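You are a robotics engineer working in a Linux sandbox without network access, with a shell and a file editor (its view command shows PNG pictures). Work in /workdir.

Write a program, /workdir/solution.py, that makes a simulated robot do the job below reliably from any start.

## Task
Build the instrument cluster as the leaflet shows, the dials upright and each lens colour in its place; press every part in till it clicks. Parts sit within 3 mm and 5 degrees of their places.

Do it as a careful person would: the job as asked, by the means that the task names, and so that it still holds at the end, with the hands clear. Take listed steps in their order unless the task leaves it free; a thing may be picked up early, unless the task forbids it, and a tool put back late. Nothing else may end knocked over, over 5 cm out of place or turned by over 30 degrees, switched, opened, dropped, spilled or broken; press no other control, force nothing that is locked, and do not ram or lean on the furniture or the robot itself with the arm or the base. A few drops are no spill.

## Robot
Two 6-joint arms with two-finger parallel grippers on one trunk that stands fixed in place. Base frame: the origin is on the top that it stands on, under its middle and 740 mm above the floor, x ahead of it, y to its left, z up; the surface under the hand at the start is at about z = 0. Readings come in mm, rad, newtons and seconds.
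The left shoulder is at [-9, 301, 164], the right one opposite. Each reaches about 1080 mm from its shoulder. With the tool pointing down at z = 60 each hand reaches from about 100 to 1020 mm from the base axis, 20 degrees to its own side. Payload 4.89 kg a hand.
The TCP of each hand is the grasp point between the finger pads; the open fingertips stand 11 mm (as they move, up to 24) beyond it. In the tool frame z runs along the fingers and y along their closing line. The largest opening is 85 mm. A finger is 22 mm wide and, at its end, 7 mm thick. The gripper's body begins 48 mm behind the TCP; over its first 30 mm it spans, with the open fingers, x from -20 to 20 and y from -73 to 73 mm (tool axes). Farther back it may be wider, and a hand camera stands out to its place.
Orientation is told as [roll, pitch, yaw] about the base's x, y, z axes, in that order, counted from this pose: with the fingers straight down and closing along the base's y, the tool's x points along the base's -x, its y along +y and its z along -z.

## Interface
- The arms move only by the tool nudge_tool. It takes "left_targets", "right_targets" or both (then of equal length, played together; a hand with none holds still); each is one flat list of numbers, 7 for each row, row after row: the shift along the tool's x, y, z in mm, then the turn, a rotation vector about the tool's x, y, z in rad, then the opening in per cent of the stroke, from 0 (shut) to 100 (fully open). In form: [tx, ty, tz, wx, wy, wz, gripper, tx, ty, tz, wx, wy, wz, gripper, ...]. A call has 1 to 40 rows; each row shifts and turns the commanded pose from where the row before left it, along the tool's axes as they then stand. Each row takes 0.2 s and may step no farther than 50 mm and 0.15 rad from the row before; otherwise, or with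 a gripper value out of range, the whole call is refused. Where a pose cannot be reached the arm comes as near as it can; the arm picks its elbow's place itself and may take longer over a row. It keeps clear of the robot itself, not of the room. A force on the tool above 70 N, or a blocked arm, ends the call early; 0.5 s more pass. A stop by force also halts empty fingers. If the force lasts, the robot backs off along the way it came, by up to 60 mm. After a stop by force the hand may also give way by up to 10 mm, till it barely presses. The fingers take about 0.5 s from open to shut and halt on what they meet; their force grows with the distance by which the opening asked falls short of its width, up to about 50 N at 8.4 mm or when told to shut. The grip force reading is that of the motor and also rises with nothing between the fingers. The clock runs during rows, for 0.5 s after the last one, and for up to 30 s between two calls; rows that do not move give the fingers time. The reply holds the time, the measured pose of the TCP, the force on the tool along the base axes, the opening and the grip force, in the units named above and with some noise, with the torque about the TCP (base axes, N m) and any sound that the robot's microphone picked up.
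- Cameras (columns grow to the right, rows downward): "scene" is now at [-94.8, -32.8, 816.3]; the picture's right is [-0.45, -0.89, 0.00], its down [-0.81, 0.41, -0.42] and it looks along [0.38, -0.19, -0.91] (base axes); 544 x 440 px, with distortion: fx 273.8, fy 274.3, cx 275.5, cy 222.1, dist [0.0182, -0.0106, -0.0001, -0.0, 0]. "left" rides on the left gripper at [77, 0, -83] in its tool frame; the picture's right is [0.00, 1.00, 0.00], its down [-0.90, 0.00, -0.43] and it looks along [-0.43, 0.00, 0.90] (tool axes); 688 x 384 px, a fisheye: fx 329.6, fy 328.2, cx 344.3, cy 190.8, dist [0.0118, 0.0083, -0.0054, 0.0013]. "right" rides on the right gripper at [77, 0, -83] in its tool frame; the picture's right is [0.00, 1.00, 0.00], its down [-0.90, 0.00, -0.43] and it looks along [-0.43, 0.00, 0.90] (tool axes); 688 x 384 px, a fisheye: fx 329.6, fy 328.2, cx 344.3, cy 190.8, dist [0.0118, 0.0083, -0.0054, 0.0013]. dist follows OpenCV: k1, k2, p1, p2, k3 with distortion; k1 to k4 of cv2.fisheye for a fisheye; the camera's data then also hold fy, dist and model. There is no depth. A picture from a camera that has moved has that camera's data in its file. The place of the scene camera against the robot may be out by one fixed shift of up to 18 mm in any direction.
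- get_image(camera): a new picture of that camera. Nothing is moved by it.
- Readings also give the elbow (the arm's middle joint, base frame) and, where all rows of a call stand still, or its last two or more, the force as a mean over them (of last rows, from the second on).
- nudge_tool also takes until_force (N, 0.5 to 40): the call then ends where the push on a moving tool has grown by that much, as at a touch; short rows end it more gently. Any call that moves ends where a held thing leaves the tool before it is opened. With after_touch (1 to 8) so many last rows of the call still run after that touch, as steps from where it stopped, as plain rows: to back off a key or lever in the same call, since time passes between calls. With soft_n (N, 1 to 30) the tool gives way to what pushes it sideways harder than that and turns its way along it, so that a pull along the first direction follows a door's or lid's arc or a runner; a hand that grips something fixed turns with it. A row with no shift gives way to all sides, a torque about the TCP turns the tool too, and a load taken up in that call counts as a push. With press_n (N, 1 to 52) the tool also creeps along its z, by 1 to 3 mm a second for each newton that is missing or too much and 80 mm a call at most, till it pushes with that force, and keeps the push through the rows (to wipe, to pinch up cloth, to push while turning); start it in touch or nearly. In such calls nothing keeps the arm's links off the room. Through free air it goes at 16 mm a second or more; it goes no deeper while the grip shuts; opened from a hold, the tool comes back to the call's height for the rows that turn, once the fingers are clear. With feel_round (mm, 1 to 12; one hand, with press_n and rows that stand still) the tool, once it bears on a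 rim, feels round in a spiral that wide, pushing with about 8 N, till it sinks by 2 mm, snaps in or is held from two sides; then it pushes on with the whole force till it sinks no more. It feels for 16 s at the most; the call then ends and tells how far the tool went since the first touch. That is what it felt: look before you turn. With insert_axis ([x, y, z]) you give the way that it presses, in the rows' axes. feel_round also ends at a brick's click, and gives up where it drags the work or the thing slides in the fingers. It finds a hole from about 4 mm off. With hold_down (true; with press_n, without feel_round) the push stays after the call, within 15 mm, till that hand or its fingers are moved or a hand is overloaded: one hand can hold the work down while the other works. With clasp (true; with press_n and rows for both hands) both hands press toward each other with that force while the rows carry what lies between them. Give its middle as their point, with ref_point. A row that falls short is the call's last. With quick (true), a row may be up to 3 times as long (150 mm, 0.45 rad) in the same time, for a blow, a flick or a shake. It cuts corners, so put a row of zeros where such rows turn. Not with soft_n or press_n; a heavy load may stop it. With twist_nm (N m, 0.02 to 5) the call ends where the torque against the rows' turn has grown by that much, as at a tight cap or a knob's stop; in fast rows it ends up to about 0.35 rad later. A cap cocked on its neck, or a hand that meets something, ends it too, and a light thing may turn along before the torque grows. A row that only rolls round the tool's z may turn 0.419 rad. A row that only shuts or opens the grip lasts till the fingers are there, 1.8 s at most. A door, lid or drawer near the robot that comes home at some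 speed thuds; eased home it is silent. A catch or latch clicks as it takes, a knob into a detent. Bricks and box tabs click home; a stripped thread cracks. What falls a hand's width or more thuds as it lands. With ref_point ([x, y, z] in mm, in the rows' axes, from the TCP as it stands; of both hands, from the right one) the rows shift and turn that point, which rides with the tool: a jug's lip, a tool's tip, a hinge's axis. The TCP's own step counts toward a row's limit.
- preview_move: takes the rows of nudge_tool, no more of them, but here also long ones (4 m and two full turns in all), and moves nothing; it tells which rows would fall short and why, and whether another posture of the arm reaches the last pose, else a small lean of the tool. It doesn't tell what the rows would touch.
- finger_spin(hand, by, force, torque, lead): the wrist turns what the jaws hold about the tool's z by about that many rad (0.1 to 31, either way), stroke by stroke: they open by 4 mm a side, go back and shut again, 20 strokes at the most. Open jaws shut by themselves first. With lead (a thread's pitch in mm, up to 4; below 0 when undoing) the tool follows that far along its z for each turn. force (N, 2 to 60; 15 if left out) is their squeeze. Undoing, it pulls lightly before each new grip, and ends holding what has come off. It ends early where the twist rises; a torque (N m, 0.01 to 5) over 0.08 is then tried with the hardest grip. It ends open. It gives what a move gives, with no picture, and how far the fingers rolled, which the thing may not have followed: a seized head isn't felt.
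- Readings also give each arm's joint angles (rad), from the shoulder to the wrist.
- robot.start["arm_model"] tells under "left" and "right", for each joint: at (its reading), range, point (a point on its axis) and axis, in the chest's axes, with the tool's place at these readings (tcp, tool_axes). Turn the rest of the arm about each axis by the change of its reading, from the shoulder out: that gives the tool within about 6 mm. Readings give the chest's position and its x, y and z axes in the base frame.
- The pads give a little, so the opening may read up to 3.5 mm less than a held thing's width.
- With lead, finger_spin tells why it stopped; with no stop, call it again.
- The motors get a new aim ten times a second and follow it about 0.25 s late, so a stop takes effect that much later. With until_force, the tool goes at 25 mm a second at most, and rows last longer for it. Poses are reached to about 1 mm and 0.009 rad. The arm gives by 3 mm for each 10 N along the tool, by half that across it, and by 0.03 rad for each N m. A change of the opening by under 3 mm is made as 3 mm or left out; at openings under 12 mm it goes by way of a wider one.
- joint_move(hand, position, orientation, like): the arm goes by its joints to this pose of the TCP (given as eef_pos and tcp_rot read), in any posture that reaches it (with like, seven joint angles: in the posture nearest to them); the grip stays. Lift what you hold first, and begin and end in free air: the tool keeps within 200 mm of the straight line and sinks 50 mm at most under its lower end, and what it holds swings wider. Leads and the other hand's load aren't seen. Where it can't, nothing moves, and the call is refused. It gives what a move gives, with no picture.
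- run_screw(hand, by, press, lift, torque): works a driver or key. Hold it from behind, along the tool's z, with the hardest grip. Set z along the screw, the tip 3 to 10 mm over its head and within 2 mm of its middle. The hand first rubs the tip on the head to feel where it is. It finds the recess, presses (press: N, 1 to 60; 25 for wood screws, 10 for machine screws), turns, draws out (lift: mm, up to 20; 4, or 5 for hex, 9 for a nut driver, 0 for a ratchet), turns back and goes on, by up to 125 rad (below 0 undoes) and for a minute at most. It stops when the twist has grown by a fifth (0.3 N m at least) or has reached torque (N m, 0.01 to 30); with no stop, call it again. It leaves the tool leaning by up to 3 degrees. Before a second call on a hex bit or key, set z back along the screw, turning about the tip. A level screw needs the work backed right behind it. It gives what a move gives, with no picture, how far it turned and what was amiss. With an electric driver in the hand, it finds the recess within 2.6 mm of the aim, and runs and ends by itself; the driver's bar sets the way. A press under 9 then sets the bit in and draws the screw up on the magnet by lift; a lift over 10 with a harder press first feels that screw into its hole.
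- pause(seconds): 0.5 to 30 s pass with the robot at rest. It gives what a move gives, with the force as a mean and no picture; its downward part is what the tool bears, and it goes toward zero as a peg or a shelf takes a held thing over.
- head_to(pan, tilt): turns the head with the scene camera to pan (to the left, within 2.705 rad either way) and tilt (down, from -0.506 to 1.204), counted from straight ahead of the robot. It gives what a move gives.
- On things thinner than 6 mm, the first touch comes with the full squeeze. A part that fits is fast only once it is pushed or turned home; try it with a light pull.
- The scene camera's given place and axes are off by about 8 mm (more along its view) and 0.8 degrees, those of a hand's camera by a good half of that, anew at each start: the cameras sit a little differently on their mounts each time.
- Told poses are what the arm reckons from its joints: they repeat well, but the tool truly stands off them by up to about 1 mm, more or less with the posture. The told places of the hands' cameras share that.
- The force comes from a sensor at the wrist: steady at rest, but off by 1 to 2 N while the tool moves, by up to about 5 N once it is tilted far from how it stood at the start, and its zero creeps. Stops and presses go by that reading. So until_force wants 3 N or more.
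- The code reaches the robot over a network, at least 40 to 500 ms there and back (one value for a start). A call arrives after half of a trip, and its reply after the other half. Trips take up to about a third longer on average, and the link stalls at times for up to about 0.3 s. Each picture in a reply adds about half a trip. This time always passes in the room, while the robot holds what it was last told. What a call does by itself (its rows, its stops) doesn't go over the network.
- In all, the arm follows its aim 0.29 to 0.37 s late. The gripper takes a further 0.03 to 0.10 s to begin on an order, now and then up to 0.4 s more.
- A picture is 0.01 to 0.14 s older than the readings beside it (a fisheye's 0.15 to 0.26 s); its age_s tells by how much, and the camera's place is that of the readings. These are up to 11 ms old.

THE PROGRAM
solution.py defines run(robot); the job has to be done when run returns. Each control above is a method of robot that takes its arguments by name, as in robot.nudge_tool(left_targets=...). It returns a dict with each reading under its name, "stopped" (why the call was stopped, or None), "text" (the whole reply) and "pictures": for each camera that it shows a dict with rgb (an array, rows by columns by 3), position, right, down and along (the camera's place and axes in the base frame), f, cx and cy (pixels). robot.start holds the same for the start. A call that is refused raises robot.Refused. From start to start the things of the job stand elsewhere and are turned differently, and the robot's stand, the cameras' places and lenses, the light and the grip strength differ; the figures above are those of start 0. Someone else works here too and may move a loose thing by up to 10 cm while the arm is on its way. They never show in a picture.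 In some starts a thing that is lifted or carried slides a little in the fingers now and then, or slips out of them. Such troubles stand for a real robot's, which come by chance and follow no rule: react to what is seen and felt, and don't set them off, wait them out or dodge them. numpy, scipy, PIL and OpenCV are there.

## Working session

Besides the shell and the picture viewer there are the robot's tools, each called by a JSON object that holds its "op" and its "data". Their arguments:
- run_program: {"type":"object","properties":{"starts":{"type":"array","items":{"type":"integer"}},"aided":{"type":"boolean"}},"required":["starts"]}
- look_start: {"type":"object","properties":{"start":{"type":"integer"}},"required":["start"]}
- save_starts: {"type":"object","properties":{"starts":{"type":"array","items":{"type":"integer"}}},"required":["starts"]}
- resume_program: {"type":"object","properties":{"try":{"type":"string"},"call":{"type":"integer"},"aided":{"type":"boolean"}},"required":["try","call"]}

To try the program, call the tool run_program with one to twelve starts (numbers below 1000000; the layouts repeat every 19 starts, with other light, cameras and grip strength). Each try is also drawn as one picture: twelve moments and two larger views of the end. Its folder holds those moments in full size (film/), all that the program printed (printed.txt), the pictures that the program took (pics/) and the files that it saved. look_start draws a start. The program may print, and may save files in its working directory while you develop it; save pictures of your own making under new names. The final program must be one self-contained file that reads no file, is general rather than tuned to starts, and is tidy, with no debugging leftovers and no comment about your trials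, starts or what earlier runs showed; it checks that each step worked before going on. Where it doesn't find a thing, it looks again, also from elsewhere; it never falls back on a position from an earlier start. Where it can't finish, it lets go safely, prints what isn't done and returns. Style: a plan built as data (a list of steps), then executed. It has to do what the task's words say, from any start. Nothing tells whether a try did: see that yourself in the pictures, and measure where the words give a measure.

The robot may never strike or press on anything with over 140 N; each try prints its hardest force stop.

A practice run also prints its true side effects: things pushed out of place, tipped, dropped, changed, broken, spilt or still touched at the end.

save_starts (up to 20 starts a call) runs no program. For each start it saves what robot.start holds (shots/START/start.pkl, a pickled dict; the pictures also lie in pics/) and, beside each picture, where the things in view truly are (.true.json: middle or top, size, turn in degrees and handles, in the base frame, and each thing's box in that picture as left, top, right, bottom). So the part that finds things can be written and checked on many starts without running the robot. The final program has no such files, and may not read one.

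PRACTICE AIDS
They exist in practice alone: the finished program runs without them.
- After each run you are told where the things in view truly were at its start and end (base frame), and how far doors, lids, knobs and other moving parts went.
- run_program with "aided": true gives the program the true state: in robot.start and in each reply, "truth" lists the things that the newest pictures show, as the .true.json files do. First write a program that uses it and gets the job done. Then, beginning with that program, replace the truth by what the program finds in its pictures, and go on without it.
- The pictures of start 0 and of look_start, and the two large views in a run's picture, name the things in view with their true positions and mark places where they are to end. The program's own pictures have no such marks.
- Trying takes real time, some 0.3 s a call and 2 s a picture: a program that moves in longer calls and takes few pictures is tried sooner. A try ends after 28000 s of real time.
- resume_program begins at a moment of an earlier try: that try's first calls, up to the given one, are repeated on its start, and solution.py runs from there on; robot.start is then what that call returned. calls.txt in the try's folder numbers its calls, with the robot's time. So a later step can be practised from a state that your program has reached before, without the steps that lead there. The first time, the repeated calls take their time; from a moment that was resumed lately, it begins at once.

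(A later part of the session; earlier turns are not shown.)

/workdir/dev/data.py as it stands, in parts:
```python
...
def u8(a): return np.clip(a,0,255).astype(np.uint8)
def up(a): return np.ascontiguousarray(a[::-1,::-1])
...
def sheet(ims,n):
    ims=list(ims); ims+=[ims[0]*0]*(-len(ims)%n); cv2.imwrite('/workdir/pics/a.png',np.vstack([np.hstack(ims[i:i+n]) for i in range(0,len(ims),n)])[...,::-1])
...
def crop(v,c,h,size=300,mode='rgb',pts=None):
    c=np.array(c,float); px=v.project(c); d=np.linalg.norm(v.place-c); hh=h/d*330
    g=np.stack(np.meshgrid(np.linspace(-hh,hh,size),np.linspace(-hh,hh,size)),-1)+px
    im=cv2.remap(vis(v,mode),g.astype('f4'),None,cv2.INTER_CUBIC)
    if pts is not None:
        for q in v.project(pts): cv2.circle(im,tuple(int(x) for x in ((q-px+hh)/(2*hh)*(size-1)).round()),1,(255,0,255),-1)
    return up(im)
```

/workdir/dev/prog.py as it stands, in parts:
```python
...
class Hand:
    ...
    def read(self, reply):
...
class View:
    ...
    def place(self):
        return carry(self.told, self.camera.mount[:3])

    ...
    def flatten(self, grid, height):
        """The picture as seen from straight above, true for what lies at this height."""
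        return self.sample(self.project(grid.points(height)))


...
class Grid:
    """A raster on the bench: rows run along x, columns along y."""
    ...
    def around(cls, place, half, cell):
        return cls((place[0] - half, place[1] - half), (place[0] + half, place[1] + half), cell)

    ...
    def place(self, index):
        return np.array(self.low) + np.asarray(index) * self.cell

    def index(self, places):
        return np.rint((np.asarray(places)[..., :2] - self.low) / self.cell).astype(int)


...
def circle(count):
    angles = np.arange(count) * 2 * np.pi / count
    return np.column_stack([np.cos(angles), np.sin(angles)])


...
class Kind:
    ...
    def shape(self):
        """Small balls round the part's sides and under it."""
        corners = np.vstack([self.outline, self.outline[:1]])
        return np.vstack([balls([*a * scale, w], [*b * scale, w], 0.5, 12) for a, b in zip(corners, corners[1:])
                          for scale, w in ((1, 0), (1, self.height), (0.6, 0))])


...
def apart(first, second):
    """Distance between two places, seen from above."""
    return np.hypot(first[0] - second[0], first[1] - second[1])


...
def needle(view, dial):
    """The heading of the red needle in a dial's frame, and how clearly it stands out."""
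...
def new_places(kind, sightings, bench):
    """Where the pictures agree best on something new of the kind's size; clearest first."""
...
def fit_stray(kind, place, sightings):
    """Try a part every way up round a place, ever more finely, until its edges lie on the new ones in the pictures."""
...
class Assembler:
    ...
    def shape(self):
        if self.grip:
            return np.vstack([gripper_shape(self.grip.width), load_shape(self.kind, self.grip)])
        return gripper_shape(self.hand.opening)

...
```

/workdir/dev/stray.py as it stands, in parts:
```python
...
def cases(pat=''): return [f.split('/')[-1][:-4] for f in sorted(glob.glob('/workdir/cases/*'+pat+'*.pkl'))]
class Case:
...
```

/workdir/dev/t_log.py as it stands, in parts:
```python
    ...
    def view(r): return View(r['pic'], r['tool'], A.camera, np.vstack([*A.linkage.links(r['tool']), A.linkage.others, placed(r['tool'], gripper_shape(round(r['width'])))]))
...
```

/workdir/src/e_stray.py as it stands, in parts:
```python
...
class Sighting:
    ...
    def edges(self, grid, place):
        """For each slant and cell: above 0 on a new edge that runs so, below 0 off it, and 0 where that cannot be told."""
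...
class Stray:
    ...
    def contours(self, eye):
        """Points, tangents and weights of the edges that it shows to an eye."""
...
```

```bash
cd /workdir; cat src/h_work.py
```

```text
# ---------------------------------------------------------------------------------------------
# Doing the work
# ---------------------------------------------------------------------------------------------

CAMERA_PLACE, CAMERA_AXIS = np.array([77.0, 0.0, -83.0]), np.array([-0.43, 0.0, 0.903])
SURVEY = [(420, -480), (420, -250), (420, -20), (240, 0), (120, -10), (90, -200), (240, -250), (240, -480), (130, -570)]
SURVEY_SHIFTS = [(0, 0), (30, 50), (-20, -40)]
HOUSING_LOOKS = [(0, 0.1, 230), (0, 0.45, 180), (0.8, 0.6, 210), (1.57, 0, 190), (1.2, 0.3, 200),
                 (0, -0.15, 200), (-0.8, 0.6, 210), (-1.57, 0, 190), (-1.2, 0.3, 200)]
STRAY_LOOKS = [(0, 0.3, 170), (0, -0.3, 170), (1.3, -0.3, 170), (2.5, -0.3, 170), (-1.3, -0.3, 170), (-2.5, -0.3, 170),
               (0, 0.9, 190)]
PARKED_REACH, PARKED_HEIGHT = 280, 640
TRIES = 12
HARDEST_PUSH = 52


def aimed(camera_place, axes):
    return pose(camera_place - axes @ CAMERA_PLACE, axes)


def overhead(place):
    """Poses with the camera straight over a place."""
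    return [aimed(place + 190 * UP, attitude(yaw, lean)) for lean in (0.25, 0.5) for yaw in (0, 0.8, -0.8, 1.6)]


class Assembler:
    def __init__(self, robot):
        self.robot, self.hand, self.linkage = robot, Hand(robot, "right"), Linkage(robot.start, "right")
        self.camera, self.bench = Camera(), Bench()
        self.planner = Planner(self.linkage, self.bench)
        self.kind = self.grip = self.width = None
        self.done, self.astray, self.memories, self.surveys_left = {}, set(), [], []

    # Moving and looking

    def shape(self):
        if self.grip:
            return np.vstack([gripper_shape(self.grip.width), load_shape(self.kind, self.grip)])
        return gripper_shape(self.hand.opening)

    def lost(self):
        return self.grip and self.hand.width < 0.5 * self.width

    def move(self, *goals, **options):
        if not self.hand.move(*goals, **options):
            raise Trouble(self.hand.stopped)

    def go(self, goal, then=()):
        """Move to the goal, if there is a way and the poses after it can be reached too."""
        if self.bench.room(self.linkage.links(goal)[1]) < 3 or not self.grip and self.bench.room(placed(goal, self.shape())) < 3:
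            return False
        for way in itertools.islice(self.planner.ways(self.hand.aim, goal, self.shape(), bool(self.grip)), 3):
            if self.hand.can_go([*way, *then]):
                self.move(*way, step=20 if self.grip else 45, rest=1)
                return True
        return False

    def touch(self, by):
        """Move slowly until something resists."""
        self.hand.move(shifted(self.hand.aim, by), step=3, until_force=5)

    def push(self, force, by=0.0, rest=9, **options):
        """Bear straight down with this force, standing still or going along."""
        down = [float(share) for share in -self.hand.aim[2, :3]]
        self.hand.move(shifted(self.hand.aim, by), step=3, rest=rest, press_n=force, insert_axis=down, **options)

    def ease_off(self):
        self.hand.move(self.hand.pose, step=3)

    def rise(self, height):
        """Go straight up; coming off a thing may stop the first move."""
        goal = shifted(self.hand.aim, height * UP)
        if not self.hand.move(goal, step=10):
            self.hand.move(goal, step=10)

    def look(self):
        self.move(self.hand.aim)
        tool = self.hand.pose
        shape = np.vstack([*self.linkage.links(tool), self.linkage.others, placed(tool, gripper_shape(round(self.hand.width)))])
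        return View(self.robot.get_image(camera="right")["pictures"]["right"], tool, self.camera, shape)

    def look_round(self, place, looks):
        """Pictures of a place from those sides (yaw, lean, distance) that can be reached."""
        self.hand.opening = STROKE
        tools = [aimed(place - distance * attitude(yaw, lean) @ CAMERA_AXIS, attitude(yaw, lean)) for yaw, lean, distance in looks]
        return [self.look() for tool in tools if self.go(tool)]

    def survey(self, shift):
        """Pictures of the whole bench from above."""
        self.move(shifted(self.hand.aim, max(0, 130 - self.hand.aim[2, 3]) * UP), opening=STROKE)
        views = []
        for place in SURVEY:
            way = self.linkage.swing(self.hand.aim, aimed(np.r_[np.add(place, shift), 330], attitude(0, 0.25)))
            if self.hand.can_go(way):
                self.move(*way, rest=1)
                views.append(self.look())
        return views

    def park_left_arm(self):
        """Fold the idle arm up out of the way. It does not pan, so that its shoulder sweeps over nothing."""
        hand, linkage = Hand(self.robot, "left"), Linkage(self.robot.start, "left")
        posture = linkage.posture(hand.pose)
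        posture[1:3] = PARKED_REACH, PARKED_HEIGHT
        raised = shifted(hand.pose, 100 * UP)
        if not hand.move(raised, *linkage.swing(raised, linkage.tool(posture)), rest=1):
            raise Trouble("the left arm does not get out of the way")
        self.linkage.others = np.vstack([HEAD_POST, linkage.links(hand.pose)[0]])

    def prepare(self):
        """Find the housing, calibrate the camera on it and map the bench."""
        self.park_left_arm()
        views = self.survey(SURVEY_SHIFTS[0])
        housing = self.find(HOUSING, views, np.array([320.0, -280.0]), 200)
        self.bench.fixed = [housing]
        refine(housing, views, (8, 5))
        self.bench.map_clutter(views)
        close = self.look_round(housing.place + 15 * UP, HOUSING_LOOKS)
        if refine(housing, views + close, (14, 9, 5, 3, 2, 2), calibrate=True) < 0.4:
            raise Trouble("the housing does not look as it should")
        self.bench.floor = housing.place[2]
        self.bench.fixed.append(self.find(RACK, views, housing.place - [110, 0, 0], 80))
        refine(self.bench.fixed[1], views)
        self.bench.notice(views)
        self.bench.map_clutter(views + close)
        self.remember(views + close)

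    def remember(self, views):
        """Keep pictures to compare later ones with, should a part fall."""
        self.memories += [(view.bared(self.bench.loose), list(self.bench.fixed)) for view in views]

    def find(self, kind, views, middle, half):
        nearest = sorted(views, key=lambda view: apart(view.place, middle))[:4]
        found = [part for view in nearest for part in candidates(view, kind, middle, half, self.bench.floor, 0.2)]
        if not found:
            raise Trouble(f"the {kind.name} is not to be seen")
        return max(found, key=lambda part: part.score)

    # Taking a part

    def seek(self, kind):
        if not self.bench.best(kind) and self.surveys_left:
            self.bench.notice(self.survey(self.surveys_left.pop(0)))
        if not self.bench.best(kind):
            self.astray.add(kind)
            raise Trouble("it is not to be seen")
        return self.bench.best(kind)

    def sight(self, part):
        """Look for a part where it was: from here, and if that leaves a doubt, from straight above it."""
        def find_again():
            view = self.look()
            seen = [new for new in self.bench.notice([view], part.place, 110) if new.kind is part.kind]
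            return next((new for new in seen if new.overlaps(part)), None), is_gone(view, part)

        found, gone = find_again()
        if not found and not gone and any(self.go(tool) for tool in overhead(part.place)):
            found, gone = find_again()
        if not found:
            self.bench.forget(part)
        return found

    def approach(self, step):
        """Come over a part and look at it until the grip chosen still suits what the picture shows."""
        part = None
        for _ in range(5):
            part = part or self.seek(step.kind)
            self.hand.opening = 70.0
            stance = next((stance for stance in itertools.islice(self.planner.takes(step, part), 40)
                           if self.go(stance.lookout, then=[stance.above(40), stance.tool])), None)
            if not stance:
                self.bench.forget(part)
                raise Trouble("the hand cannot get at it")
            part = self.sight(part)
            now = part and self.planner.stance(part, stance.grip)
            if now and now.room > min(stance.room - 1, 2) and np.linalg.norm(turn_between(now.tool, stance.tool)) < 0.3:
                if apart(self.hand.aim[:3, 3], stance.lookout[:3, 3]) < 3 or self.go(now.lookout):
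                    return now
        raise Trouble("it is never where it was seen")

    def come_down(self, stance):
        above = stance.above(stance.part.kind.height + 8)
        self.planner.tried.append(stance)
        self.move(stance.above(45), opening=stance.opening)
        self.move(above, rest=1)
        self.hand.settle(above, inverse(stance.grip.hold)[:3, 3], np.clip(stance.room / 5, 0.4, 1.0))
        self.touch((stance.tool[2, 3] - self.hand.pose[2, 3]) * stance.way_up)
        if self.hand.pose[2, 3] > stance.tool[2, 3] + 2.5:
            raise Trouble("the fingers came down on something")

    def drag(self, stance):
        self.come_down(stance)
        self.push(8, rest=5)
        self.push(8, by=stance.grip.drag, rest=1)
        self.ease_off()
        self.rise(20)
        stance.part.frame = shifted(stance.part.frame, stance.grip.drag)

    def take(self, stance, tolerance=2.5):
        part, grip = stance.part, stance.grip
        self.come_down(stance)
        self.move(self.hand.aim, opening=0, rest=1)
        width = self.hand.width
        if abs(width - grip.width) > tolerance:
            if width > 3:
                self.doubt(part)
            self.move(self.hand.aim, opening=stance.opening, rest=1)
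            self.move(stance.above(30), step=10)
            raise Trouble(f"the fingers closed to {width:.0f} mm instead of {grip.width:.0f}")
        inside = inverse(self.hand.pose) @ part.frame
        inside[1, 3] = inverse(grip.hold)[1, 3]
        self.kind, self.grip, self.width = part.kind, Grip(inverse(inside), grip.width, grip.lean, grip.fits), width
        self.bench.forget(part)
        self.planner.tried.clear()
        self.draw_clear()

    def draw_clear(self):
        """Draw the load from under the overhang of the arm's base before it is lifted."""
        outward = (placed(self.hand.aim, self.shape())[:, :3] - self.linkage.shoulder) * [1, 1, 0]
        distances = np.linalg.norm(outward, axis=1)
        lacking = BASE_OVERHANG + 6 - distances.min()
        if lacking > 0:
            raised = shifted(self.hand.aim, 2 * UP)
            self.move(raised, shifted(raised, lacking * outward[distances.argmin()] / distances.min()), step=8)

    # Putting it down or in

    def lower(self, stances, hover):
        """Go over the first of the stances that can be reached, and down till something touches."""
        for stance in itertools.islice(stances, 12):
            above = shifted(stance.tool, hover * UP)
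            if self.go(above, then=[shifted(stance.tool, -GIVE * UP)]):
                self.hand.settle(above, inverse(stance.grip.hold)[:3, 3])
                self.touch(-(hover + 4) * UP)
                if self.lost():
                    raise Trouble("it slipped out of the fingers")
                return stance
        raise Trouble("the hand cannot get there")

    def release(self, stance):
        self.move(self.hand.aim, opening=stance.opening, rest=1)
        self.kind = self.grip = None
        self.rise(25)

    def lay_down(self):
        stance = self.lower(self.planner.rests(self.kind, self.grip, self.hand.aim[:3, 3]), 12)
        self.release(stance)
        self.bench.loose.append(stance.part)
        self.planner.rested.append(stance.part.place)
        return stance.part

    def put_in(self, step):
        """Feel the held part into its place and push; give the part as it stands, and whether it clicked."""
        clicks = self.hand.clicks
        stance = self.lower(self.planner.seats(step, self.grip), step.hover)
        self.push(step.push, feel_round=4)
        if self.hand.clicks == clicks:
            self.push(HARDEST_PUSH)
        self.ease_off()
        if self.hand.clicks == clicks and self.hand.pose[2, 3] > stance.tool[2, 3] + 3:
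            raise Trouble("it does not enter")
        self.release(stance)
        return stance.part, self.hand.clicks > clicks

    def press_home(self, part):
        """Push a part that stands in its place with the fingertips; tell whether it is home then."""
        clicks = self.hand.clicks
        self.move(self.hand.aim, opening=part.kind.top[2], rest=1)
        stance = self.lower(self.planner.presses(part), 14)
        self.push(HARDEST_PUSH)
        self.ease_off()
        self.rise(4)
        self.touch(-8 * UP)
        proud = self.hand.pose[2, 3] - stance.tool[2, 3]
        self.rise(25)
        return self.hand.clicks > clicks or abs(proud) < 1.2

    # Getting back a part that fell or did not go in

    def doubt(self, part):
        """It is no longer known how this part lies."""
        self.bench.forget(part)
        self.astray.update(step.kind for step in PLAN if step.kind.name == part.kind.name)

    def locate(self, kind):
        """Go over the bench again to see what is new, and look at that from all sides."""
        self.hand.opening = STROKE
        again = [(self.look(), before, fixed) for before, fixed in self.memories if self.go(before.tool)]
        trusted = [part for part in self.bench.loose if part.kind is kind]
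        self.bench.notice([view for view, _, _ in again[:len(SURVEY)]])
        self.bench.loose = [part for part in self.bench.loose if part.kind is not kind or any(map(part.overlaps, trusted))]
        known = self.bench.fixed + self.bench.loose
        sightings = [Sighting(view, [part for part in known if part not in fixed], before) for view, before, fixed in again]
        for place in new_places(kind, sightings, self.bench.floor)[:3]:
            self.bench.loose.append(Part(kind, pose(place)))
            close = self.look_round(place, STRAY_LOOKS)
            self.bench.loose.pop()
            stray = fit_stray(kind, place, sightings + [Sighting(view, known) for view in close], self.bench)
            if stray and stray.misfit < 1.0:
                if kind.needle and not shows_face(stray, close):
                    stray.yaw, stray.tilt = stray.yaw + np.pi, np.pi - stray.tilt
                if abs(stray.tilt) < 0.2 or not kind.waist:
                    stray.tilt = 0.0
                return stray, close
        self.astray.remove(kind)
        raise Trouble("it is not to be found")

    def retrieve(self, kind):
        """Bring a stray to a free place on the bench and turn it right way up, or as far as one grip allows."""
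        stray, views = self.locate(kind)
        parts = stray.parts()
        if not stray.tilt and abs(parts[0].place[2] - self.bench.floor) < 3:
            if any(part.kind is kind for part in self.bench.notice(views, stray.middle, 10)):
                return self.astray.remove(kind)
        self.bench.loose.append(parts[0])
        try:
            self.hand.opening = 70.0
            stance = next((stance for stance in self.planner.rescues(stray, parts)[:30]
                           if self.go(stance.above(45), then=[stance.tool])), None)
            if not stance:
                raise Trouble("the hand cannot get at it")
            self.take(stance, tolerance=6)
        finally:
            self.bench.forget(parts[0])
        if stray.tilt:
            left, self.grip = righted(kind, stray.tilt, self.grip)
            self.kind = toppled(kind, left)
        self.doubt(self.lay_down())

    # The steps of the plan

    def fit(self, step):
        stance = self.approach(step)
        if stance.grip.drag is not None:
            return self.drag(stance)
        self.take(stance)
        if not self.grip.fits:
            return self.lay_down()
        pops = self.hand.pops
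        part, clicked = self.put_in(step)
        self.astray.add(step.kind)
        if (not clicked or self.hand.pops > pops) and not self.press_home(part):
            raise Trouble("it did not click")
        self.astray.remove(step.kind)
        self.bench.fixed.append(part)
        self.done[step] = part
        if self.hand.pops > pops:
            for other, neighbour in list(self.done.items())[:-1]:
                if other.picture == step.picture and not self.press_home(neighbour):
                    self.bench.fixed.remove(self.done.pop(other))
                    self.doubt(neighbour)
        if step.hides:
            del self.memories[len(SURVEY):]
            self.remember(self.look_round(self.bench.fixed[0].place + 30 * UP, HOUSING_LOOKS[:4]))

    def carry_out(self, step):
        self.surveys_left, self.planner.rested = list(SURVEY_SHIFTS), []
        for _ in range(TRIES):
            try:
                if self.grip:
                    self.doubt(self.lay_down())
                elif step.kind in self.astray:
                    self.retrieve(step.kind)
                elif self.surveys_left or self.bench.best(step.kind):
                    self.fit(step)
            except Trouble as trouble:
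                print(f"The {step.kind.name} for {step.where}: {trouble}.")
                if self.lost():
                    self.kind = self.grip = None
                    self.astray.add(step.kind)
                self.rise(30)
            if step in self.done:
                return
        raise Trouble(f"the {step.kind.name} would not go into {step.where}")

    def withdraw(self):
        """Let go of what is still held, as low as it will go, and take the hand clear."""
        if self.grip:
            self.touch(-self.hand.aim[2, 3] * UP)
            self.hand.move(self.hand.aim, opening=self.grip.width + 8, rest=1)
        self.rise(max(0, 180 - self.hand.aim[2, 3]))


def run(robot):
    assembler = Assembler(robot)
    try:
        assembler.prepare()
        while len(assembler.done) < len(PLAN):
            assembler.carry_out(next(step for step in PLAN if step not in assembler.done))
    except (Trouble, robot.Refused) as trouble:
        print(f"Stopped: {trouble}.")
    assembler.withdraw()
    for step in PLAN:
        if step not in assembler.done:
            print(f"Not done: the {step.kind.name} is not in {step.where}.")
```

```bash
cd /workdir; cat dev/t_log.py dev/t_drop.py dev/stray.py dev/s1.py dev/mkcases.py dev/resume.sh dev/ls.sh dev/lg.sh dev/build.sh; cat /tmp/x1.py; ls cases runs | head -150; nproc
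```

```text
import pickle, time, re
DEV = dict(pics=True); RESUME = None
plain_run = run
def run(robot):
    log = open('log.txt', 'w'); rec = []; states = {}; state = dict(n=0, clock=0, truth=None)
    def L(*a): print('%4d %5.0f' % (state['n'], state['clock']), *a, file=log, flush=True)
    class R:
        start = robot.start; Refused = robot.Refused
        def __getattr__(s, name):
            def f(**k):
                r = getattr(robot, name)(**k); state['n'] += 1; state['clock'] = r.get('clock', state['clock'])
                if name == 'get_image':
                    state['truth'] = r.get('truth'); h = A.hand
                    rec.append(dict(n=state['n'], tool=h.pose, pic=r['pictures'][k['camera']], truth=r.get('truth'), width=h.width, tag=state.pop('tag', 'look'),
                                    kind=A.kind and A.kind.name, hold=A.grip and A.grip.hold, mount=A.camera.mount))
                elif name == 'nudge_tool':
                    snd = re.findall(r'heard[^\n]*', r['text']); opt = {x: y for x, y in k.items() if 'targets' not in x and x != 'insert_axis'}
                    if r['stopped'] or snd or 'press_n' in opt:
                        L('   ', opt, np.round(r['right_eef_pos'], 1), 'F', np.round(r['right_wrist_force']), 'w', r['right_grip_width'], snd, (r['stopped'] or '')[:150])
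                elif name == 'preview_move' and 'every row is in reach' not in r['text']:
                    L('    preview:', r['text'][:130].replace('\n', ' '))
                return r
            return f
    if RESUME:
        R.start = dict(RESUME['start'], **robot.start); state['n'] = RESUME['n']
    A = Assembler(R())
    import builtins; globals()['print'] = lambda *a, file=None, flush=True: builtins.print(*a, file=file, flush=True) or file or L('  SAY', *a)
    def peek(tag, kind, frame):
        if not state['truth'] or not DEV['pics']: return
        state['tag'] = tag; A.robot.get_image(camera='right'); t = state['truth']; t = t['things'] if isinstance(t, dict) else t
        h = 6 if kind is BULB else kind.height / 2; c = carry(frame, [0, 0, h]); t = [x for x in t or [] if kind.name in x['name']]
        if t:
            x = min(t, key=lambda x: np.linalg.norm(np.array(x['centre']) - c))
            L('   ', tag, 'truth-belief', np.round(np.array(x['centre']) - c, 1), 'z', x['foot_top_z'], 'yaw', x['yaw'], 'bel', round(np.degrees(np.arctan2(frame[1, 0], frame[0, 0]))), 'w', A.hand.width)
    def wrap_(name, after=None, before=None):
        f = getattr(A, name)
        def g(*a, **k):
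            if before: before(*a)
            r = f(*a, **k)
            if after: after(r, *a)
            return r
        setattr(A, name, g)
    D = lambda u: 'at %s az%d lean%.2f w%d fit%d edge%d room%.1f free%d' % (str(u.part.place.round().astype(int)) + ('' if u.grip.drag is None else ' DRAG%s' % u.grip.drag.round()), np.degrees(np.arctan2(u.tool[1, 1], u.tool[0, 1])) - 90, u.grip.lean, u.grip.width, u.grip.fits, u.grip.edge, u.room, u.freedom)
    held = lambda: A.hand.pose @ inverse(A.grip.hold)
    def save(st):
        L('STEP', st.kind.name, st.where); b = A.bench; ser = lambda ps: [(p.kind.name, p.frame, p.score) for p in ps]
        states[state['n']] = dict(step=PLAN.index(st), cam=(A.camera.mount, A.camera.tints), floor=b.floor, fixed=ser(b.fixed), loose=ser(b.loose), hints=ser(b.hints), done=[(PLAN.index(k), b.fixed.index(p)) for k, p in A.done.items()], heights=b.heights.astype('f2'), aim=A.hand.aim, opening=A.hand.opening, shoulder=A.linkage.shoulder, others=A.linkage.others)
    wrap_('carry_out', before=save)
    wrap_('approach', lambda r, *a: L('  take', D(r), 'score %.2f' % r.part.score))
    wrap_('take', lambda r, *a: (L('  gripped', A.hand.width), DEV.get('all') and peek('gripped', A.kind, held())))
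    wrap_('lower', lambda r, *a: L('  lowered', D(r), 'miss', (A.hand.pose[:3, 3] - r.tool[:3, 3]).round(1)))
    wrap_('press_home', lambda r, p: L('  PRESS_HOME', p.kind.name, r))
    wrap_('release', lambda r, u: DEV.get('all') and peek('released', u.part.kind, u.part.frame), lambda u: L('  release miss', (held()[:3, 3] - u.part.place).round(1), 'F', A.hand.force.round()))
    st0 = A.hand.settle
    def settle(goal, point, *a):
        m = []; mv = A.hand.move
        def rec_(*x, **k):
            m.append((*(carry(goal, point) - carry(A.hand.pose, point))[:2].round(1), *(turn_between(A.hand.pose, goal) * 1000).round())); return mv(*x, **k)
        A.hand.move = rec_
        try: st0(goal, point, *a)
        finally: del A.hand.move
        DEV.setdefault('settle', []).append(m); pickle.dump(DEV['settle'], open('settle.pkl', 'wb'))
    A.hand.settle = settle
    def truth_of(kind):
        t = {}
        for r in rec[-25:]:
            for x in (r['truth']['things'] if isinstance(r['truth'], dict) else r['truth']) or []:
                if kind.name in x['name']: t[x['name'], tuple(np.round(np.array(x['centre']) / 6))] = x
        return list(t.values())
    def located(r, kind):
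        DEV['locates'][-1]['end'] = state['n']; pickle.dump(DEV['locates'], open('loc.pkl', 'wb'))
        s = r[0]; t = min(truth_of(kind) or [None], key=lambda x: x and np.linalg.norm(np.array(x['centre']) - s.middle))
        L('  LOCATED', kind.name, s.middle.round(1), 'yaw', round(np.degrees(s.yaw)), 'tilt', round(np.degrees(s.tilt)), 'misfit %.2f' % s.misfit, 'TRUE', t and {k: v for k, v in t.items() if k in ('centre', 'yaw', 'tilt', 'foot_top_z')}, 'cpu', round(time.process_time()))
    def locating(kind):
        L('  LOCATE', kind.name, 'cpu', round(time.process_time())); b = A.bench; ser = lambda ps: [(p.kind.name, p.frame, p.score) for p in ps]
        DEV.setdefault('locates', []).append(dict(n=state['n'], kind=kind.name, fixed=ser(b.fixed), loose=ser(b.loose), floor=b.floor, heights=b.heights.astype('f2'), cam=(A.camera.mount, A.camera.tints),
            memories=[(v.tool, [p.kind.name for p in f], [p.frame for p in f]) for v, f in A.memories]))
        pickle.dump(DEV['locates'], open('loc.pkl', 'wb'))
    wrap_('locate', located, locating)
    wrap_('retrieve', lambda r, k: L('  RETRIEVED', k.name, k in A.astray))
    DEV['L'], DEV['state'] = L, state
    wrap_('survey', before=lambda *a: L('  SURVEY'))
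    try: main(A)
    finally:
        pickle.dump(rec, open('rec.pkl', 'wb')); pickle.dump(states, open('states.pkl', 'wb')); print('calls', state['n'], 'clock', state['clock'], 'cpu', round(time.process_time()))
def restore(A):
    S = RESUME; K = {k.name: k for k in LOOSE_KINDS + [HOUSING, RACK]}; b = A.bench; de = lambda ps: [Part(K[n], f, s) for n, f, s in ps]
    A.camera.mount, A.camera.tints = S['cam']; b.floor = S['floor']; b.fixed, b.loose, b.hints = de(S['fixed']), de(S['loose']), de(S['hints'])
    b.heap_up(S['heights'].astype(float)); A.hand.aim, A.hand.opening, A.linkage.shoulder = S['aim'], S['opening'], S['shoulder']
    A.linkage.others = S.get('others', HEAD_POST)
    A.done = {PLAN[k]: b.fixed[i] for k, i in S.get('done', [])}
    R = pickle.load(open(S['dir'] + '/rec.pkl', 'rb')); states = pickle.load(open(S['dir'] + '/states.pkl', 'rb')); first = states[min(states)]
    def view(r): return View(r['pic'], r['tool'], A.camera, np.vstack([*A.linkage.links(r['tool']), A.linkage.others, placed(r['tool'], gripper_shape(round(r['width'])))]))
    A.memories = [(view(r).bared(de(first['loose'])), b.fixed[:2]) for r in R if r['n'] <= min(states)]
    if any(p.kind is COVER for p in b.fixed):
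        del A.memories[len(SURVEY):]
        n, at = min((n, s) for n, s in states.items() if s['step'] == 8)
        if S.get('retaken'): A.memories += [(view(r).bared(de(at['loose'])), b.fixed[:10]) for r in [r for r in R if r['n'] <= n][-4:]]
def main(A):
    global Assembler
    if RESUME: restore(A); A.prepare = lambda: None
    del PLAN[DEV.get('last', 99):]
    if 'setup' in DEV: DEV['setup'](A)
    Assembler = lambda robot: A
    plain_run(A.robot)


def _drops(A):
    """open the fingers on purpose part way through some carries"""
    rng = np.random.default_rng(int(abs(A.hand.pose[:3, 3].sum() * 10) + abs(A.robot.start['chest position'][0] * 100) + DEV.get('seed', 0)))
    L = DEV['L']; pool = DEV.get('pool', range(15)); todo = set(rng.choice(list(pool), min(DEV.get('drops', 3), len(pool)), replace=False)); now = {}
    carry_out, go = A.carry_out, A.go
    def carrying(step):
        now['k'] = PLAN.index(step)
        try: carry_out(step)
        except Trouble as t:
            L('GAVE UP', t); A.done[step] = A.bench.fixed[0]; A.astray.clear()
            if A.grip: A.withdraw(); A.grip = A.kind = None
    def going(goal, then=()):
        if A.grip and now.get('k') in todo and (A.grip.fits or rng.random() < 0.3):
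            way = next(A.planner.ways(A.hand.aim, goal, A.shape(), True), None)
            if way and A.hand.can_go([*way, *then]):
                todo.remove(now['k']); mode = rng.random()
                upto = len(way) - rng.integers(0, 4) if mode < DEV.get('late', 0.5) else rng.integers(2, len(way))
                A.move(*way[:max(upto, 1)], step=20)
                if rng.random() < DEV.get('wild', 0.5):
                    A.move(shifted(A.hand.aim, rng.uniform(10, 45) * UP)); A.move(turned(A.hand.aim, np.r_[rng.normal(0, 0.2, 2), 0]))
                held = A.hand.aim @ inverse(A.grip.hold); L('  DROP', A.kind.name, 'from', held[:3, 3].round())
                A.hand.move(A.hand.aim, opening=A.grip.width + 10, rest=2); A.hand.move(shifted(A.hand.aim, 30 * UP)); A.hand.move(A.hand.aim, opening=0, rest=1)
                raise Trouble('the held thing left the tool')
        return go(goal, then)
    A.carry_out, A.go = carrying, going
DEV['setup'] = _drops
"""offline replay of search situations"""
from data import *
import time
K={k.name:k for k in LOOSE_KINDS+[HOUSING,RACK]}
def cases(pat=''): return [f.split('/')[-1][:-4] for f in sorted(glob.glob('/workdir/cases/*'+pat+'*.pkl'))]
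class Case:
    def __init__(s,name):
        S=pickle.load(open('/workdir/cases/'+name+'.pkl','rb')); s.name=name; s.kind=K[S['kind']]; cam=Camera(); cam.mount,cam.tints=S['cam']
        b=s.bench=Bench(); de=lambda ps:[Part(K[n],f,sc) for n,f,sc in ps]; b.floor=S['floor']; b.fixed,b.loose=de(S['fixed']),de(S['loose']); b.heap_up(S['heights'].astype(float))
        mk=lambda r: mkview(r['tool'],r['pic'],cam,85)
        s.again=[(mk(p['now']),mk(p['before']).bared(de(p['loose'])),[q for q in b.fixed if any(np.allclose(q.frame,f) for f in p['fixed'])]) for p in S['pairs']]
        s.truth=S['truth']; s.at=np.array(s.truth['centre'],float); s.known=b.fixed+b.loose
        s.close=[v for v in map(mk,S['close']) if np.linalg.norm(v.project(s.at)-[344,191])<90]
        s.sightings=[Sighting(v.without([p for p in s.known if p not in f]),o) for v,o,f in s.again]; s.near=[Sighting(v.without(s.known[2:] if 0 else b.loose)) for v in s.close]
def brief(t): return t and '%s yaw %d tilt %s'%(np.int32(t['centre']),t['yaw'],t.get('tilt',0))
from stray import *
names=[n for p in (sys.argv[1:] or ['']) for n in cases(p)]; ims=[]
for n in names:
    c=Case(n); pl=new_places(c.kind,c.sightings,c.bench); t1=time.time()
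    k=min(range(len(pl)),key=lambda i:apart(pl[i],c.at)) if pl else None
    s=pl and fit_stray(c.kind,pl[k][:3],c.sightings+c.near); t2=time.time()
    o=[fit_stray(c.kind,p[:3],c.sightings) for i,p in enumerate(pl[:2])] if 'FALSE' in os.environ else []
    print(n[2:],c.kind.name[:8],'r%s'%k,' '.join('%.2f'%p[3] for p in pl[:3]),s and '%s t%d/%d sc%.1f tell%.1f'%((s.middle-c.at).round().astype(int),np.degrees(np.arccos(s.axis[2])) if c.kind.profile else np.degrees(np.arctan2(*s.axis[1::-1])),c.truth.get('tilt'),s.score,s.telltale(c.close)),['%.1f'%x.score for x in o if x],'%.0fs'%(t2-t1),flush=True)
    if s:
        for v in (c.close+[x.view for x in c.sightings])[:2]: ims.append(crop(v,c.at,c.kind.radius*1.7,160,pts=s.contours(v.place)[0]))
sheet(ims,8)
"""cut single search situations out of runs: python3 mkcases.py RUN"""
from data import *
os.makedirs('/workdir/cases',exist_ok=True)
for d in sorted(glob.glob('/workdir/runs/'+sys.argv[1]+'*')):
    if not os.path.exists(d+'/loc.pkl') or not os.path.exists(d+'/rec.pkl'): continue
    Ls,R=pickle.load(open(d+'/loc.pkl','rb')),pickle.load(open(d+'/rec.pkl','rb')); ST=pickle.load(open(d+'/states.pkl','rb')); seen=[]
    if len(sys.argv)>2: R0=rec(sys.argv[2]); ST={**ST,**pickle.load(open(glob.glob('/workdir/runs/'+sys.argv[2]+'*')[0]+'/states.pkl','rb'))}
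    else: R0=[]
    same=lambda a,b: np.linalg.norm(a[:3,3]-b[:3,3])<5 and np.linalg.norm(turn_between(a,b))<.05
    for i,S in enumerate(Ls):
        end=S.get('end',min([x['n'] for x in Ls[i+1:i+2]]+[S['n']+105])); now=[r for r in R if S['n']<r['n']<=end]; t={}
        for r in now:
            for x in things(r):
                if S['kind'] in x['name']: t[tuple(np.round(np.array(x['centre'])/6))]=x
        old=[f[:3,3] for n,f,_ in S['fixed']+S['loose'] if n==S['kind']]
        truth=max(t.values(),key=lambda x:min([apart(x['centre'],p) for p in old]+[999]),default=None)
        if truth is None or any(k==S['kind'] and np.linalg.norm(np.subtract(c,truth['centre']))<6 for k,c in seen): continue
        seen.append((S['kind'],truth['centre'])); pairs=[]; k=0
        for tool,names,frames in S['memories']:
            o=[r for r in R0+R if np.allclose(r['tool'],tool)]
            if o and k<len(now) and same(now[k]['tool'],tool):
                n0=min(n for n in ST if n>=o[0]['n']); pairs.append(dict(now=now[k],before=o[0],fixed=frames,loose=ST[n0]['loose'])); k+=1
        S.update(pairs=pairs,close=[r for r in now[k:] if r['width']>80],truth=truth); name='%s_%s_%02d'%(d.split('/')[-1][:3],d.split('start')[1],i)
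        pickle.dump(S,open('/workdir/cases/'+name+'.pkl','wb')); print(name,S['kind'],len(pairs),len(S['close']),truth['centre'],truth['yaw'],truth.get('tilt'),truth['foot_top_z'],'housing',S['fixed'][0][1][:2,3].round())
#!/bin/bash
# resume.sh RUN CALL [LASTSTEP] [extra file]
cd /workdir; python3 - "$@" <<'P'
import sys,glob,pickle,base64,zlib
d=sorted(glob.glob('runs/'+sys.argv[1]+'*'))[-1]; S=pickle.load(open(d+'/states.pkl','rb'))[int(sys.argv[2])]; S['n']=int(sys.argv[2]); S['dir']='/workdir/'+d; S['retaken']=int(sys.argv[1][:3])>34
st=pickle.load(open('shots/0/start.pkl','rb')); S['start']={k:st[k] for k in ('arm_model','chest position','chest axes')}
open('/tmp/res.py','w').write("import base64,zlib\nRESUME=pickle.loads(zlib.decompress(base64.b64decode(%r)))\n"%base64.b64encode(zlib.compress(pickle.dumps(S)))+("DEV['last']=%s\n"%sys.argv[3] if len(sys.argv)>3 else ''))
P
dev/build.sh dev/t_log.py /tmp/res.py $4
#!/bin/bash
# ls.sh RUN : only the troubles
for d in /workdir/runs/$1*; do echo "== $d"; grep -E "DROP|LOCATED|SAY|GAVE|RETRIEVED.*False|limit|PRESS_HOME" $d/log.txt | sed -e "s/'foot_top_z'/z/; s/'centre'://; s/'//g; s/\.0\([],]\)/\1/g; s/   */ /g; s/; the commanded.*//; s/SAY The [a-z ]* for [a-z0-9 ]*:/ /; s/ cpu [0-9]*$//" | cut -c1-190; done
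#!/bin/bash
# lg.sh RUN : condensed log
for d in /workdir/runs/$1*; do echo "== $d"; sed -e 's/stopped in row [0-9]* (right hand): //; s/the force on the tool changed.*/TOUCH/; s/it sank and bears.*/SANK/; s/truth-belief/t-b/; s/   */ /g; s/; the commanded.*//' $d/log.txt | awk '/preview:/{n++; if(n>2) next} !/preview:/{if(n>2) print "   ("n" previews)"; n=0} {print}' | cut -c1-200; done
#!/bin/bash
cd /workdir
cat src/*.py > dev/prog.py
if [ -n "$1" ]; then cat dev/prog.py "$@" > solution.py; else cp dev/prog.py solution.py; fi
python3 -m py_compile solution.py && wc -l solution.py
def _setup(A):
    k = SMALL_BEZEL
    A.hand.aim, A.hand.opening = A.hand.pose, 0.0
    for p in list(A.bench.loose):
        if p.kind is k: A.bench.forget(p)
    A.astray.add(k)
DEV['setup'] = _setup
cases:
035_85_00.pkl
037_20_00.pkl
037_20_01.pkl
037_20_07.pkl
037_20_12.pkl
037_20_13.pkl
037_20_18.pkl
037_20_23.pkl
037_20_24.pkl
037_20_25.pkl
037_20_26.pkl
037_20_27.pkl
037_20_28.pkl
037_20_29.pkl
037_20_30.pkl
037_20_31.pkl
037_21_00.pkl
037_21_01.pkl
037_21_02.pkl
037_21_03.pkl
037_21_04.pkl
037_21_10.pkl
037_21_11.pkl
037_25_00.pkl
037_25_04.pkl
037_25_05.pkl
037_25_06.pkl
037_25_07.pkl
037_25_08.pkl
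037_25_09.pkl
037_25_10.pkl
037_25_11.pkl
037_26_00.pkl
037_26_01.pkl
037_26_02.pkl
037_26_03.pkl

runs:
002_start1
003_start12
004_start12
005_start12
006_start12
007_start31
008_start31
009_start31
010_start12
011_start12
012_start20
013_start20
014_start19
014_start21
014_start22
014_start23
014_start24
014_start25
014_start26
014_start27
014_start28
015_start29
015_start30
015_start31
015_start32
015_start33
015_start34
015_start35
015_start36
015_start37
016_start21
016_start30
016_start34
017_start20
018_start38
018_start39
018_start40
018_start41
018_start42
018_start43
018_start44
018_start45
018_start46
018_start47
019_start48
019_start49
019_start50
019_start51
019_start52
019_start53
019_start54
019_start55
019_start56
020_start60
021_start61
021_start62
022_start60
022_start61
023_start60
024_start60
025_start60
026_start64
026_start81
027_start63
027_start65
027_start66
027_start67
027_start68
027_start69
027_start70
027_start71
028_start65
029_start65
030_start72
030_start73
030_start74
030_start75
030_start76
030_start77
030_start78
030_start79
030_start80
031_start19
031_start20
031_start21
031_start22
031_start23
031_start24
031_start25
032_start20
033_start100
033_start82
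033_start83
033_start84
033_start85
033_start89
033_start90
033_start96
034_start85
035_start85
036_start85
037_start20
037_start21
037_start23
037_start25
037_start26
037_start28
2
```

```bash
cd /workdir; cat dev/data.py; dev/build.sh; cd dev; time python3 s1.py 035_85 20_12 20_18 25_00 25_04 25_06 26_00
```

```text
import glob,pickle,json,os,sys
from prog import *
from tools import save,grid as tile
START=pickle.load(open('/workdir/shots/0/start.pkl','rb')); LK=Linkage(START,"right")
def survey_runs(): return {int(f.split('start')[1].split('/')[0]):f for f in sorted(glob.glob('/workdir/runs/01[345]_*/survey.pkl'))}
def mkview(T,p,mount,w=85):
    return View(p,T,mount,np.vstack([*LK.links(T),HEAD_POST,placed(T,gripper_shape(w))]))
def survey(s):
    o=pickle.load(open(survey_runs()[s],'rb')); m=Camera(); V=[mkview(T,p,m) for T,p,_ in o]; tr={}
    for _,_,t in o:
        t=t['things'] if isinstance(t,dict) else t
        for x in t: tr[(x['name'],tuple(x['centre']))]=x
    return V,list(tr.values())
def u8(a): return np.clip(a,0,255).astype(np.uint8)
def up(a): return np.ascontiguousarray(a[::-1,::-1])
def close(s,run='016'):
    o=pickle.load(open(f'/workdir/runs/{run}_start{s}/close.pkl','rb')); m=Camera(); tr={}
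    for _,_,t,_ in o:
        t=t['things'] if isinstance(t,dict) else t
        for x in t: tr[(x['name'],tuple(x['centre']))]=x
    return [(mkview(T,p,m),tag,T) for T,p,_,tag in o],list(tr.values())
KINDS={k.name:k for k in (BULB,SPEEDOMETER,FUEL_GAUGE,LARGE_BEZEL,SMALL_BEZEL,ORANGE_LENS,GREEN_LENS,BLUE_LENS,RED_LENS,COVER)}
def kind_of(n): return KINDS.get(n.replace('warning ','').replace('cluster ',''))
def true_part(t):
    k=kind_of(t['name']); cen=np.array(t['centre'],float); a=np.radians(t['yaw']+90)
    if k.needle: cen-=2*heading(a)
    if k is COVER: cen-=heading(a)
    if k is BULB: a-=np.pi/2
    return Part(k,pose([cen[0],cen[1],t['foot_top_z'][0]],about_z(a)))
def vis(v,mode='cool'):
    c=v.channels
    if mode=='cool': return u8(np.dstack([128+c[...,1]*200]*3))
    l=c[...,0]+4.75; d=c[...,1]-0.42; g=c[...,2]+0.05; r=np.stack([-d/2-g/3,2*g/3,d/2-g/3],-1); e=np.exp(r); return u8(e/e.mean(-1,keepdims=True)*np.exp(l)[...,None]-6)
def overlay(v,p,size=300,span=4,mode='cool',mag=1.25):
    pts=np.vstack([r.outline(carry(inverse(p.frame),v.place)) for r in p.kind.rims]); px=v.project(carry(p.frame,pts))
    c=(px.max(0)+px.min(0))/2; h=(px.max(0)-px.min(0)).max()/2*mag
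    g=np.stack(np.meshgrid(np.linspace(-h,h,size),np.linspace(-h,h,size)),-1)+c
    im=cv2.remap(vis(v,mode),g.astype('f4'),None,cv2.INTER_CUBIC); f=lambda q:tuple(int(x) for x in ((q-c+h)/(2*h)*(size-1)).round())
    for q in px: cv2.circle(im,f(q),1,(255,0,0),-1)
    for q in trace(v,p,span)[1]: cv2.circle(im,f(q),1,(0,255,0),-1)
    return up(im)
def calibrated(s):
    V,tr=close(s); H=candidates(V[3][0],HOUSING,np.array([330,-250.]),60)[0]
    refine(H,[v for v,tag,_ in V if tag=='survey'],(6,4)); sh=refine(H,[v for v,tag,_ in V if tag in('survey','housing')],(14,9,5,3,2,2),True)
    return V,tr,H,sh
def prep_file(s):
    return sorted(glob.glob(f'/workdir/runs/*_start{s}/prep.pkl'))[-1]
def prep(s):
    """views (calibrated), truth, housing"""
    o=pickle.load(open(prep_file(s),'rb')); m=Camera(); V=[mkview(x[0],x[1],m,round(x[3])) for x in o]; tr={}
    for x in o:
        t=x[2]; t=t['things'] if isinstance(t,dict) else t
        for y in t or []: tr[(y['name'],tuple(y['centre']))]=y
    a=Assembler.__new__(Assembler); a.bench=Bench(); f=f'/tmp/cal{s}.pkl'
    if os.path.exists(f): m.mount,F,RF=pickle.load(open(f,'rb'))
    else:
        H=a.find(HOUSING,V[:9],np.array([320.,-280]),200); refine(H,V[:9],(8,5)); refine(H,V,(14,9,5,3,2,2),True); F=H.frame; a.bench.floor=F[2,3]
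        R=a.find(RACK,V[:9],H.place-[110,0,0],80); refine(R,V[:9]); RF=R.frame; pickle.dump((m.mount,F,RF),open(f,'wb'))
    a.bench.floor=F[2,3]; a.bench.fixed=[Part(HOUSING,F),Part(RACK,RF)]
    return V,list(tr.values()),a.bench
def rec(run):
    d=sorted(glob.glob('/workdir/runs/'+run+'*'))[-1]; return pickle.load(open(d+'/rec.pkl','rb'))
def rviews(R):
    m=Camera(); V=[mkview(r['tool'],r['pic'],m,round(r['width'])) for r in R]; m.mount=R[-1]['mount']; return V
def things(r):
    t=r['truth']; return (t['things'] if isinstance(t,dict) else t) or []
def sheet(ims,n):
    ims=list(ims); ims+=[ims[0]*0]*(-len(ims)%n); cv2.imwrite('/workdir/pics/a.png',np.vstack([np.hstack(ims[i:i+n]) for i in range(0,len(ims),n)])[...,::-1])
def bench_of(run,n):
    d=sorted(glob.glob('/workdir/runs/'+run+'*'))[-1]; S=pickle.load(open(d+'/states.pkl','rb'))[n]; K={k.name:k for k in LOOSE_KINDS+[HOUSING,RACK]}; b=Bench(); de=lambda ps:[Part(K[n],f,s) for n,f,s in ps]
    b.floor=S['floor']; b.fixed,b.loose,b.hints=de(S['fixed']),de(S['loose']),de(S['hints']); b.heap_up(S['heights'].astype(float)); return b,S
LKL=Linkage(START,"left"); LK.others=np.vstack([HEAD_POST,LKL.links(LKL.tool([-0.55,280,640,0,0,0.5]))[0]])
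def crop(v,c,h,size=300,mode='rgb',pts=None):
    c=np.array(c,float); px=v.project(c); d=np.linalg.norm(v.place-c); hh=h/d*330
    g=np.stack(np.meshgrid(np.linspace(-hh,hh,size),np.linspace(-hh,hh,size)),-1)+px
    im=cv2.remap(vis(v,mode),g.astype('f4'),None,cv2.INTER_CUBIC)
    if pts is not None:
        for q in v.project(pts): cv2.circle(im,tuple(int(x) for x in ((q-px+hh)/(2*hh)*(size-1)).round()),1,(255,0,255),-1)
    return up(im)
1730 solution.py
5_85_00 small be r0 0.28 0.12 0.08 [ 0  0 -3] t2/180 sc2.3 tell0.0 [] 2s
7_20_12 large be r2 0.75 0.69 0.49 [2 1 3] t171/3 sc0.6 tell0.0 [] 2s
7_20_18 small be r4 0.75 0.74 0.47 [0 0 5] t9/0 sc1.8 tell0.0 [] 2s
7_25_00 bulb r0 0.29 [-6  1  4] t34/90 sc-2.3 tell0.0 [] 2s
7_25_04 speedome r0 0.57 0.12 [-1 -2  1] t177/0 sc3.3 tell0.0 [] 2s
7_25_06 fuel gau r0 0.34 0.21 0.20 [-2  1  2] t144/36 sc2.4 tell0.0 [] 2s
7_26_00 bulb r0 0.29 [-1  0  2] t110/90 sc-0.1 tell-3.2 [] 2s
real	0m34.217s
user	0m31.848s
sys	0m1.565s
```

```bash
cd /workdir/dev; cat > /tmp/v1.py <<'E'
import sys; sys.path.insert(0,'/workdir/dev')
from stray import *
ims=[]
for n in sys.argv[1:]:
    c=Case(cases(n)[0]); pl=new_places(c.kind,c.sightings,c.bench); k=min(range(len(pl)),key=lambda i:apart(pl[i],c.at))
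    s=fit_stray(c.kind,pl[k][:3],c.sightings+c.near); print(n,len(c.close),c.truth,[round(needle(v,s)[1],3) for v in c.close] if c.kind.needle else '')
    vs=(c.close+sorted([x.view for x in c.sightings],key=lambda v:np.linalg.norm(v.place-c.at)))[:6]
    ims+=[crop(v,c.at,c.kind.radius*1.7,200) for v in vs]
sheet(ims,6)
E
python3 /tmp/v1.py 035_85 25_00 25_04 25_06 26_00
```

```text
035_85 5 {'name': 'small bezel', 'centre': [164.0, -189.0, 7.0], 'size': [48.0, 48.0, 14.0], 'yaw': -72.0, 'tilt': 180, 'foot_top_z': [0.0, 14.0]} 
25_00 6 {'name': 'warning bulb', 'centre': [315.0, -341.0, 22.0], 'size': [12.0, 12.0, 24.0], 'yaw': 75.0, 'tilt': 90, 'foot_top_z': [14.0, 30.0]} 
25_04 6 {'name': 'speedometer', 'centre': [276.0, -193.0, 27.0], 'size': [55.0, 59.0, 26.0], 'yaw': -5.0, 'tilt': 0, 'foot_top_z': [14.0, 40.0]} [np.float64(0.239), np.float64(0.085), np.float64(0.158), np.float64(0.158), np.float64(0.15), np.float64(0.098)]
25_06 6 {'name': 'fuel gauge', 'centre': [414.0, -354.0, 22.0], 'size': [45.0, 49.0, 26.0], 'yaw': -129.0, 'tilt': 36, 'foot_top_z': [-8.0, 52.0]} [np.float64(0.044), np.float64(0.018), np.float64(0.04), np.float64(0.047), np.float64(0.031), np.float64(0.087)]
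26_00 5 {'name': 'warning bulb', 'centre': [390.0, -512.0, 6.0], 'size': [12.0, 12.0, 24.0], 'yaw': 10.0, 'tilt': 90, 'foot_top_z': [0.0, 13.0]} 
```

View /workdir/pics/a.png

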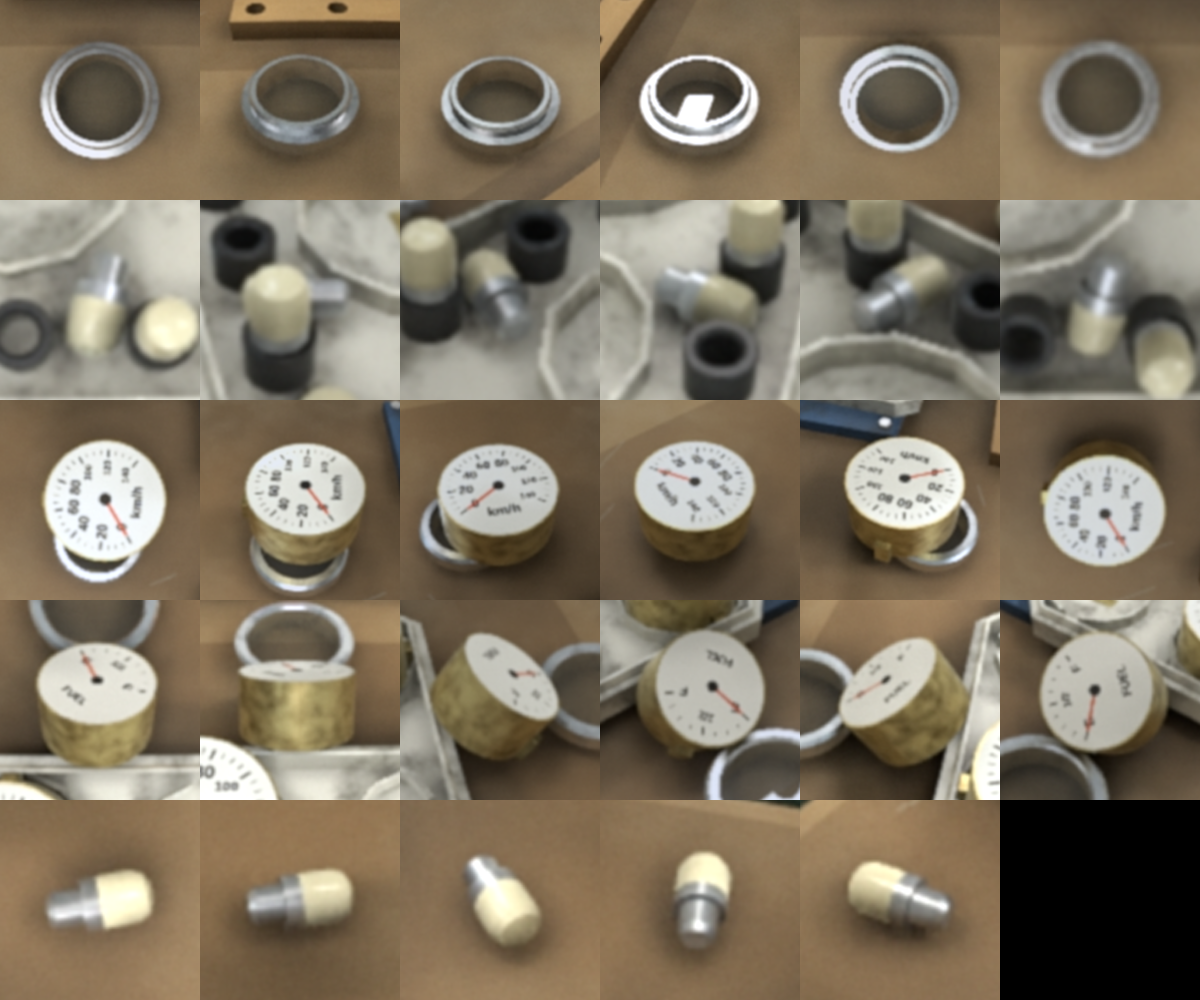

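```bash
cd /workdir/dev; python3 - <<'E'
from ed import *
f='../src/e_stray.py'
print(open('ed.py').read())
E
cat > /tmp/v2.py <<'E'
import sys; sys.path.insert(0,'/workdir/dev')
from stray import *
ims=[]
for n in sys.argv[1:]:
    c=Case(cases(n)[0]); pl=new_places(c.kind,c.sightings,c.bench); k=min(range(len(pl)),key=lambda i:apart(pl[i],c.at))
    s=fit_stray(c.kind,pl[k][:3],c.sightings+c.near); place=pl[k][:3]; print(place-c.at)
    grid = Grid.around(place, 2 * c.kind.radius + 35, max(0.5, c.kind.radius / 70))
    for x in c.near[:6]:
        e=x.edges(grid,place).max(0); col,_=x.view.flatten(grid,place[2]); im=u8(np.dstack([128+e*200]*3))
        eye=x.view.place; p=s.contours(eye)[0]; q=grid.index(eye[:2] + (p - eye)[..., :2] * (place[2] - eye[2]) / (p - eye)[..., 2:])
        m=e.shape[0]//4; im=cv2.resize(im[m:-m,m:-m],None,fx=2,fy=2,interpolation=cv2.INTER_NEAREST)
        for a,b in (q-m)*2: cv2.circle(im,(int(b),int(a)),0,(255,0,0),-1)
        ims.append(cv2.resize(up(im),(220,220)))
    ims+=[ims[0]*0]*(-len(ims)%6)
sheet(ims,6)
E
python3 /tmp/v2.py 035_85 25_00 26_00
```

```text
def sub(f,a,b,n=1):
    f='/workdir/src/'+f if '/' not in f else f
    s=open(f).read(); assert s.count(a)>=1,(f,a); open(f,'w').write(s.replace(a,b,n))
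def cut(f,a,b,new):
    f='/workdir/src/'+f if '/' not in f else f
    s=open(f).read(); i=s.index(a); j=s.index(b,i+1) if b else len(s); open(f,'w').write(s[:i]+new+s[j:])

[1.         8.         0.82751233]
[ 0.          1.         -2.89990408]
[0.         1.         0.63100249]
```

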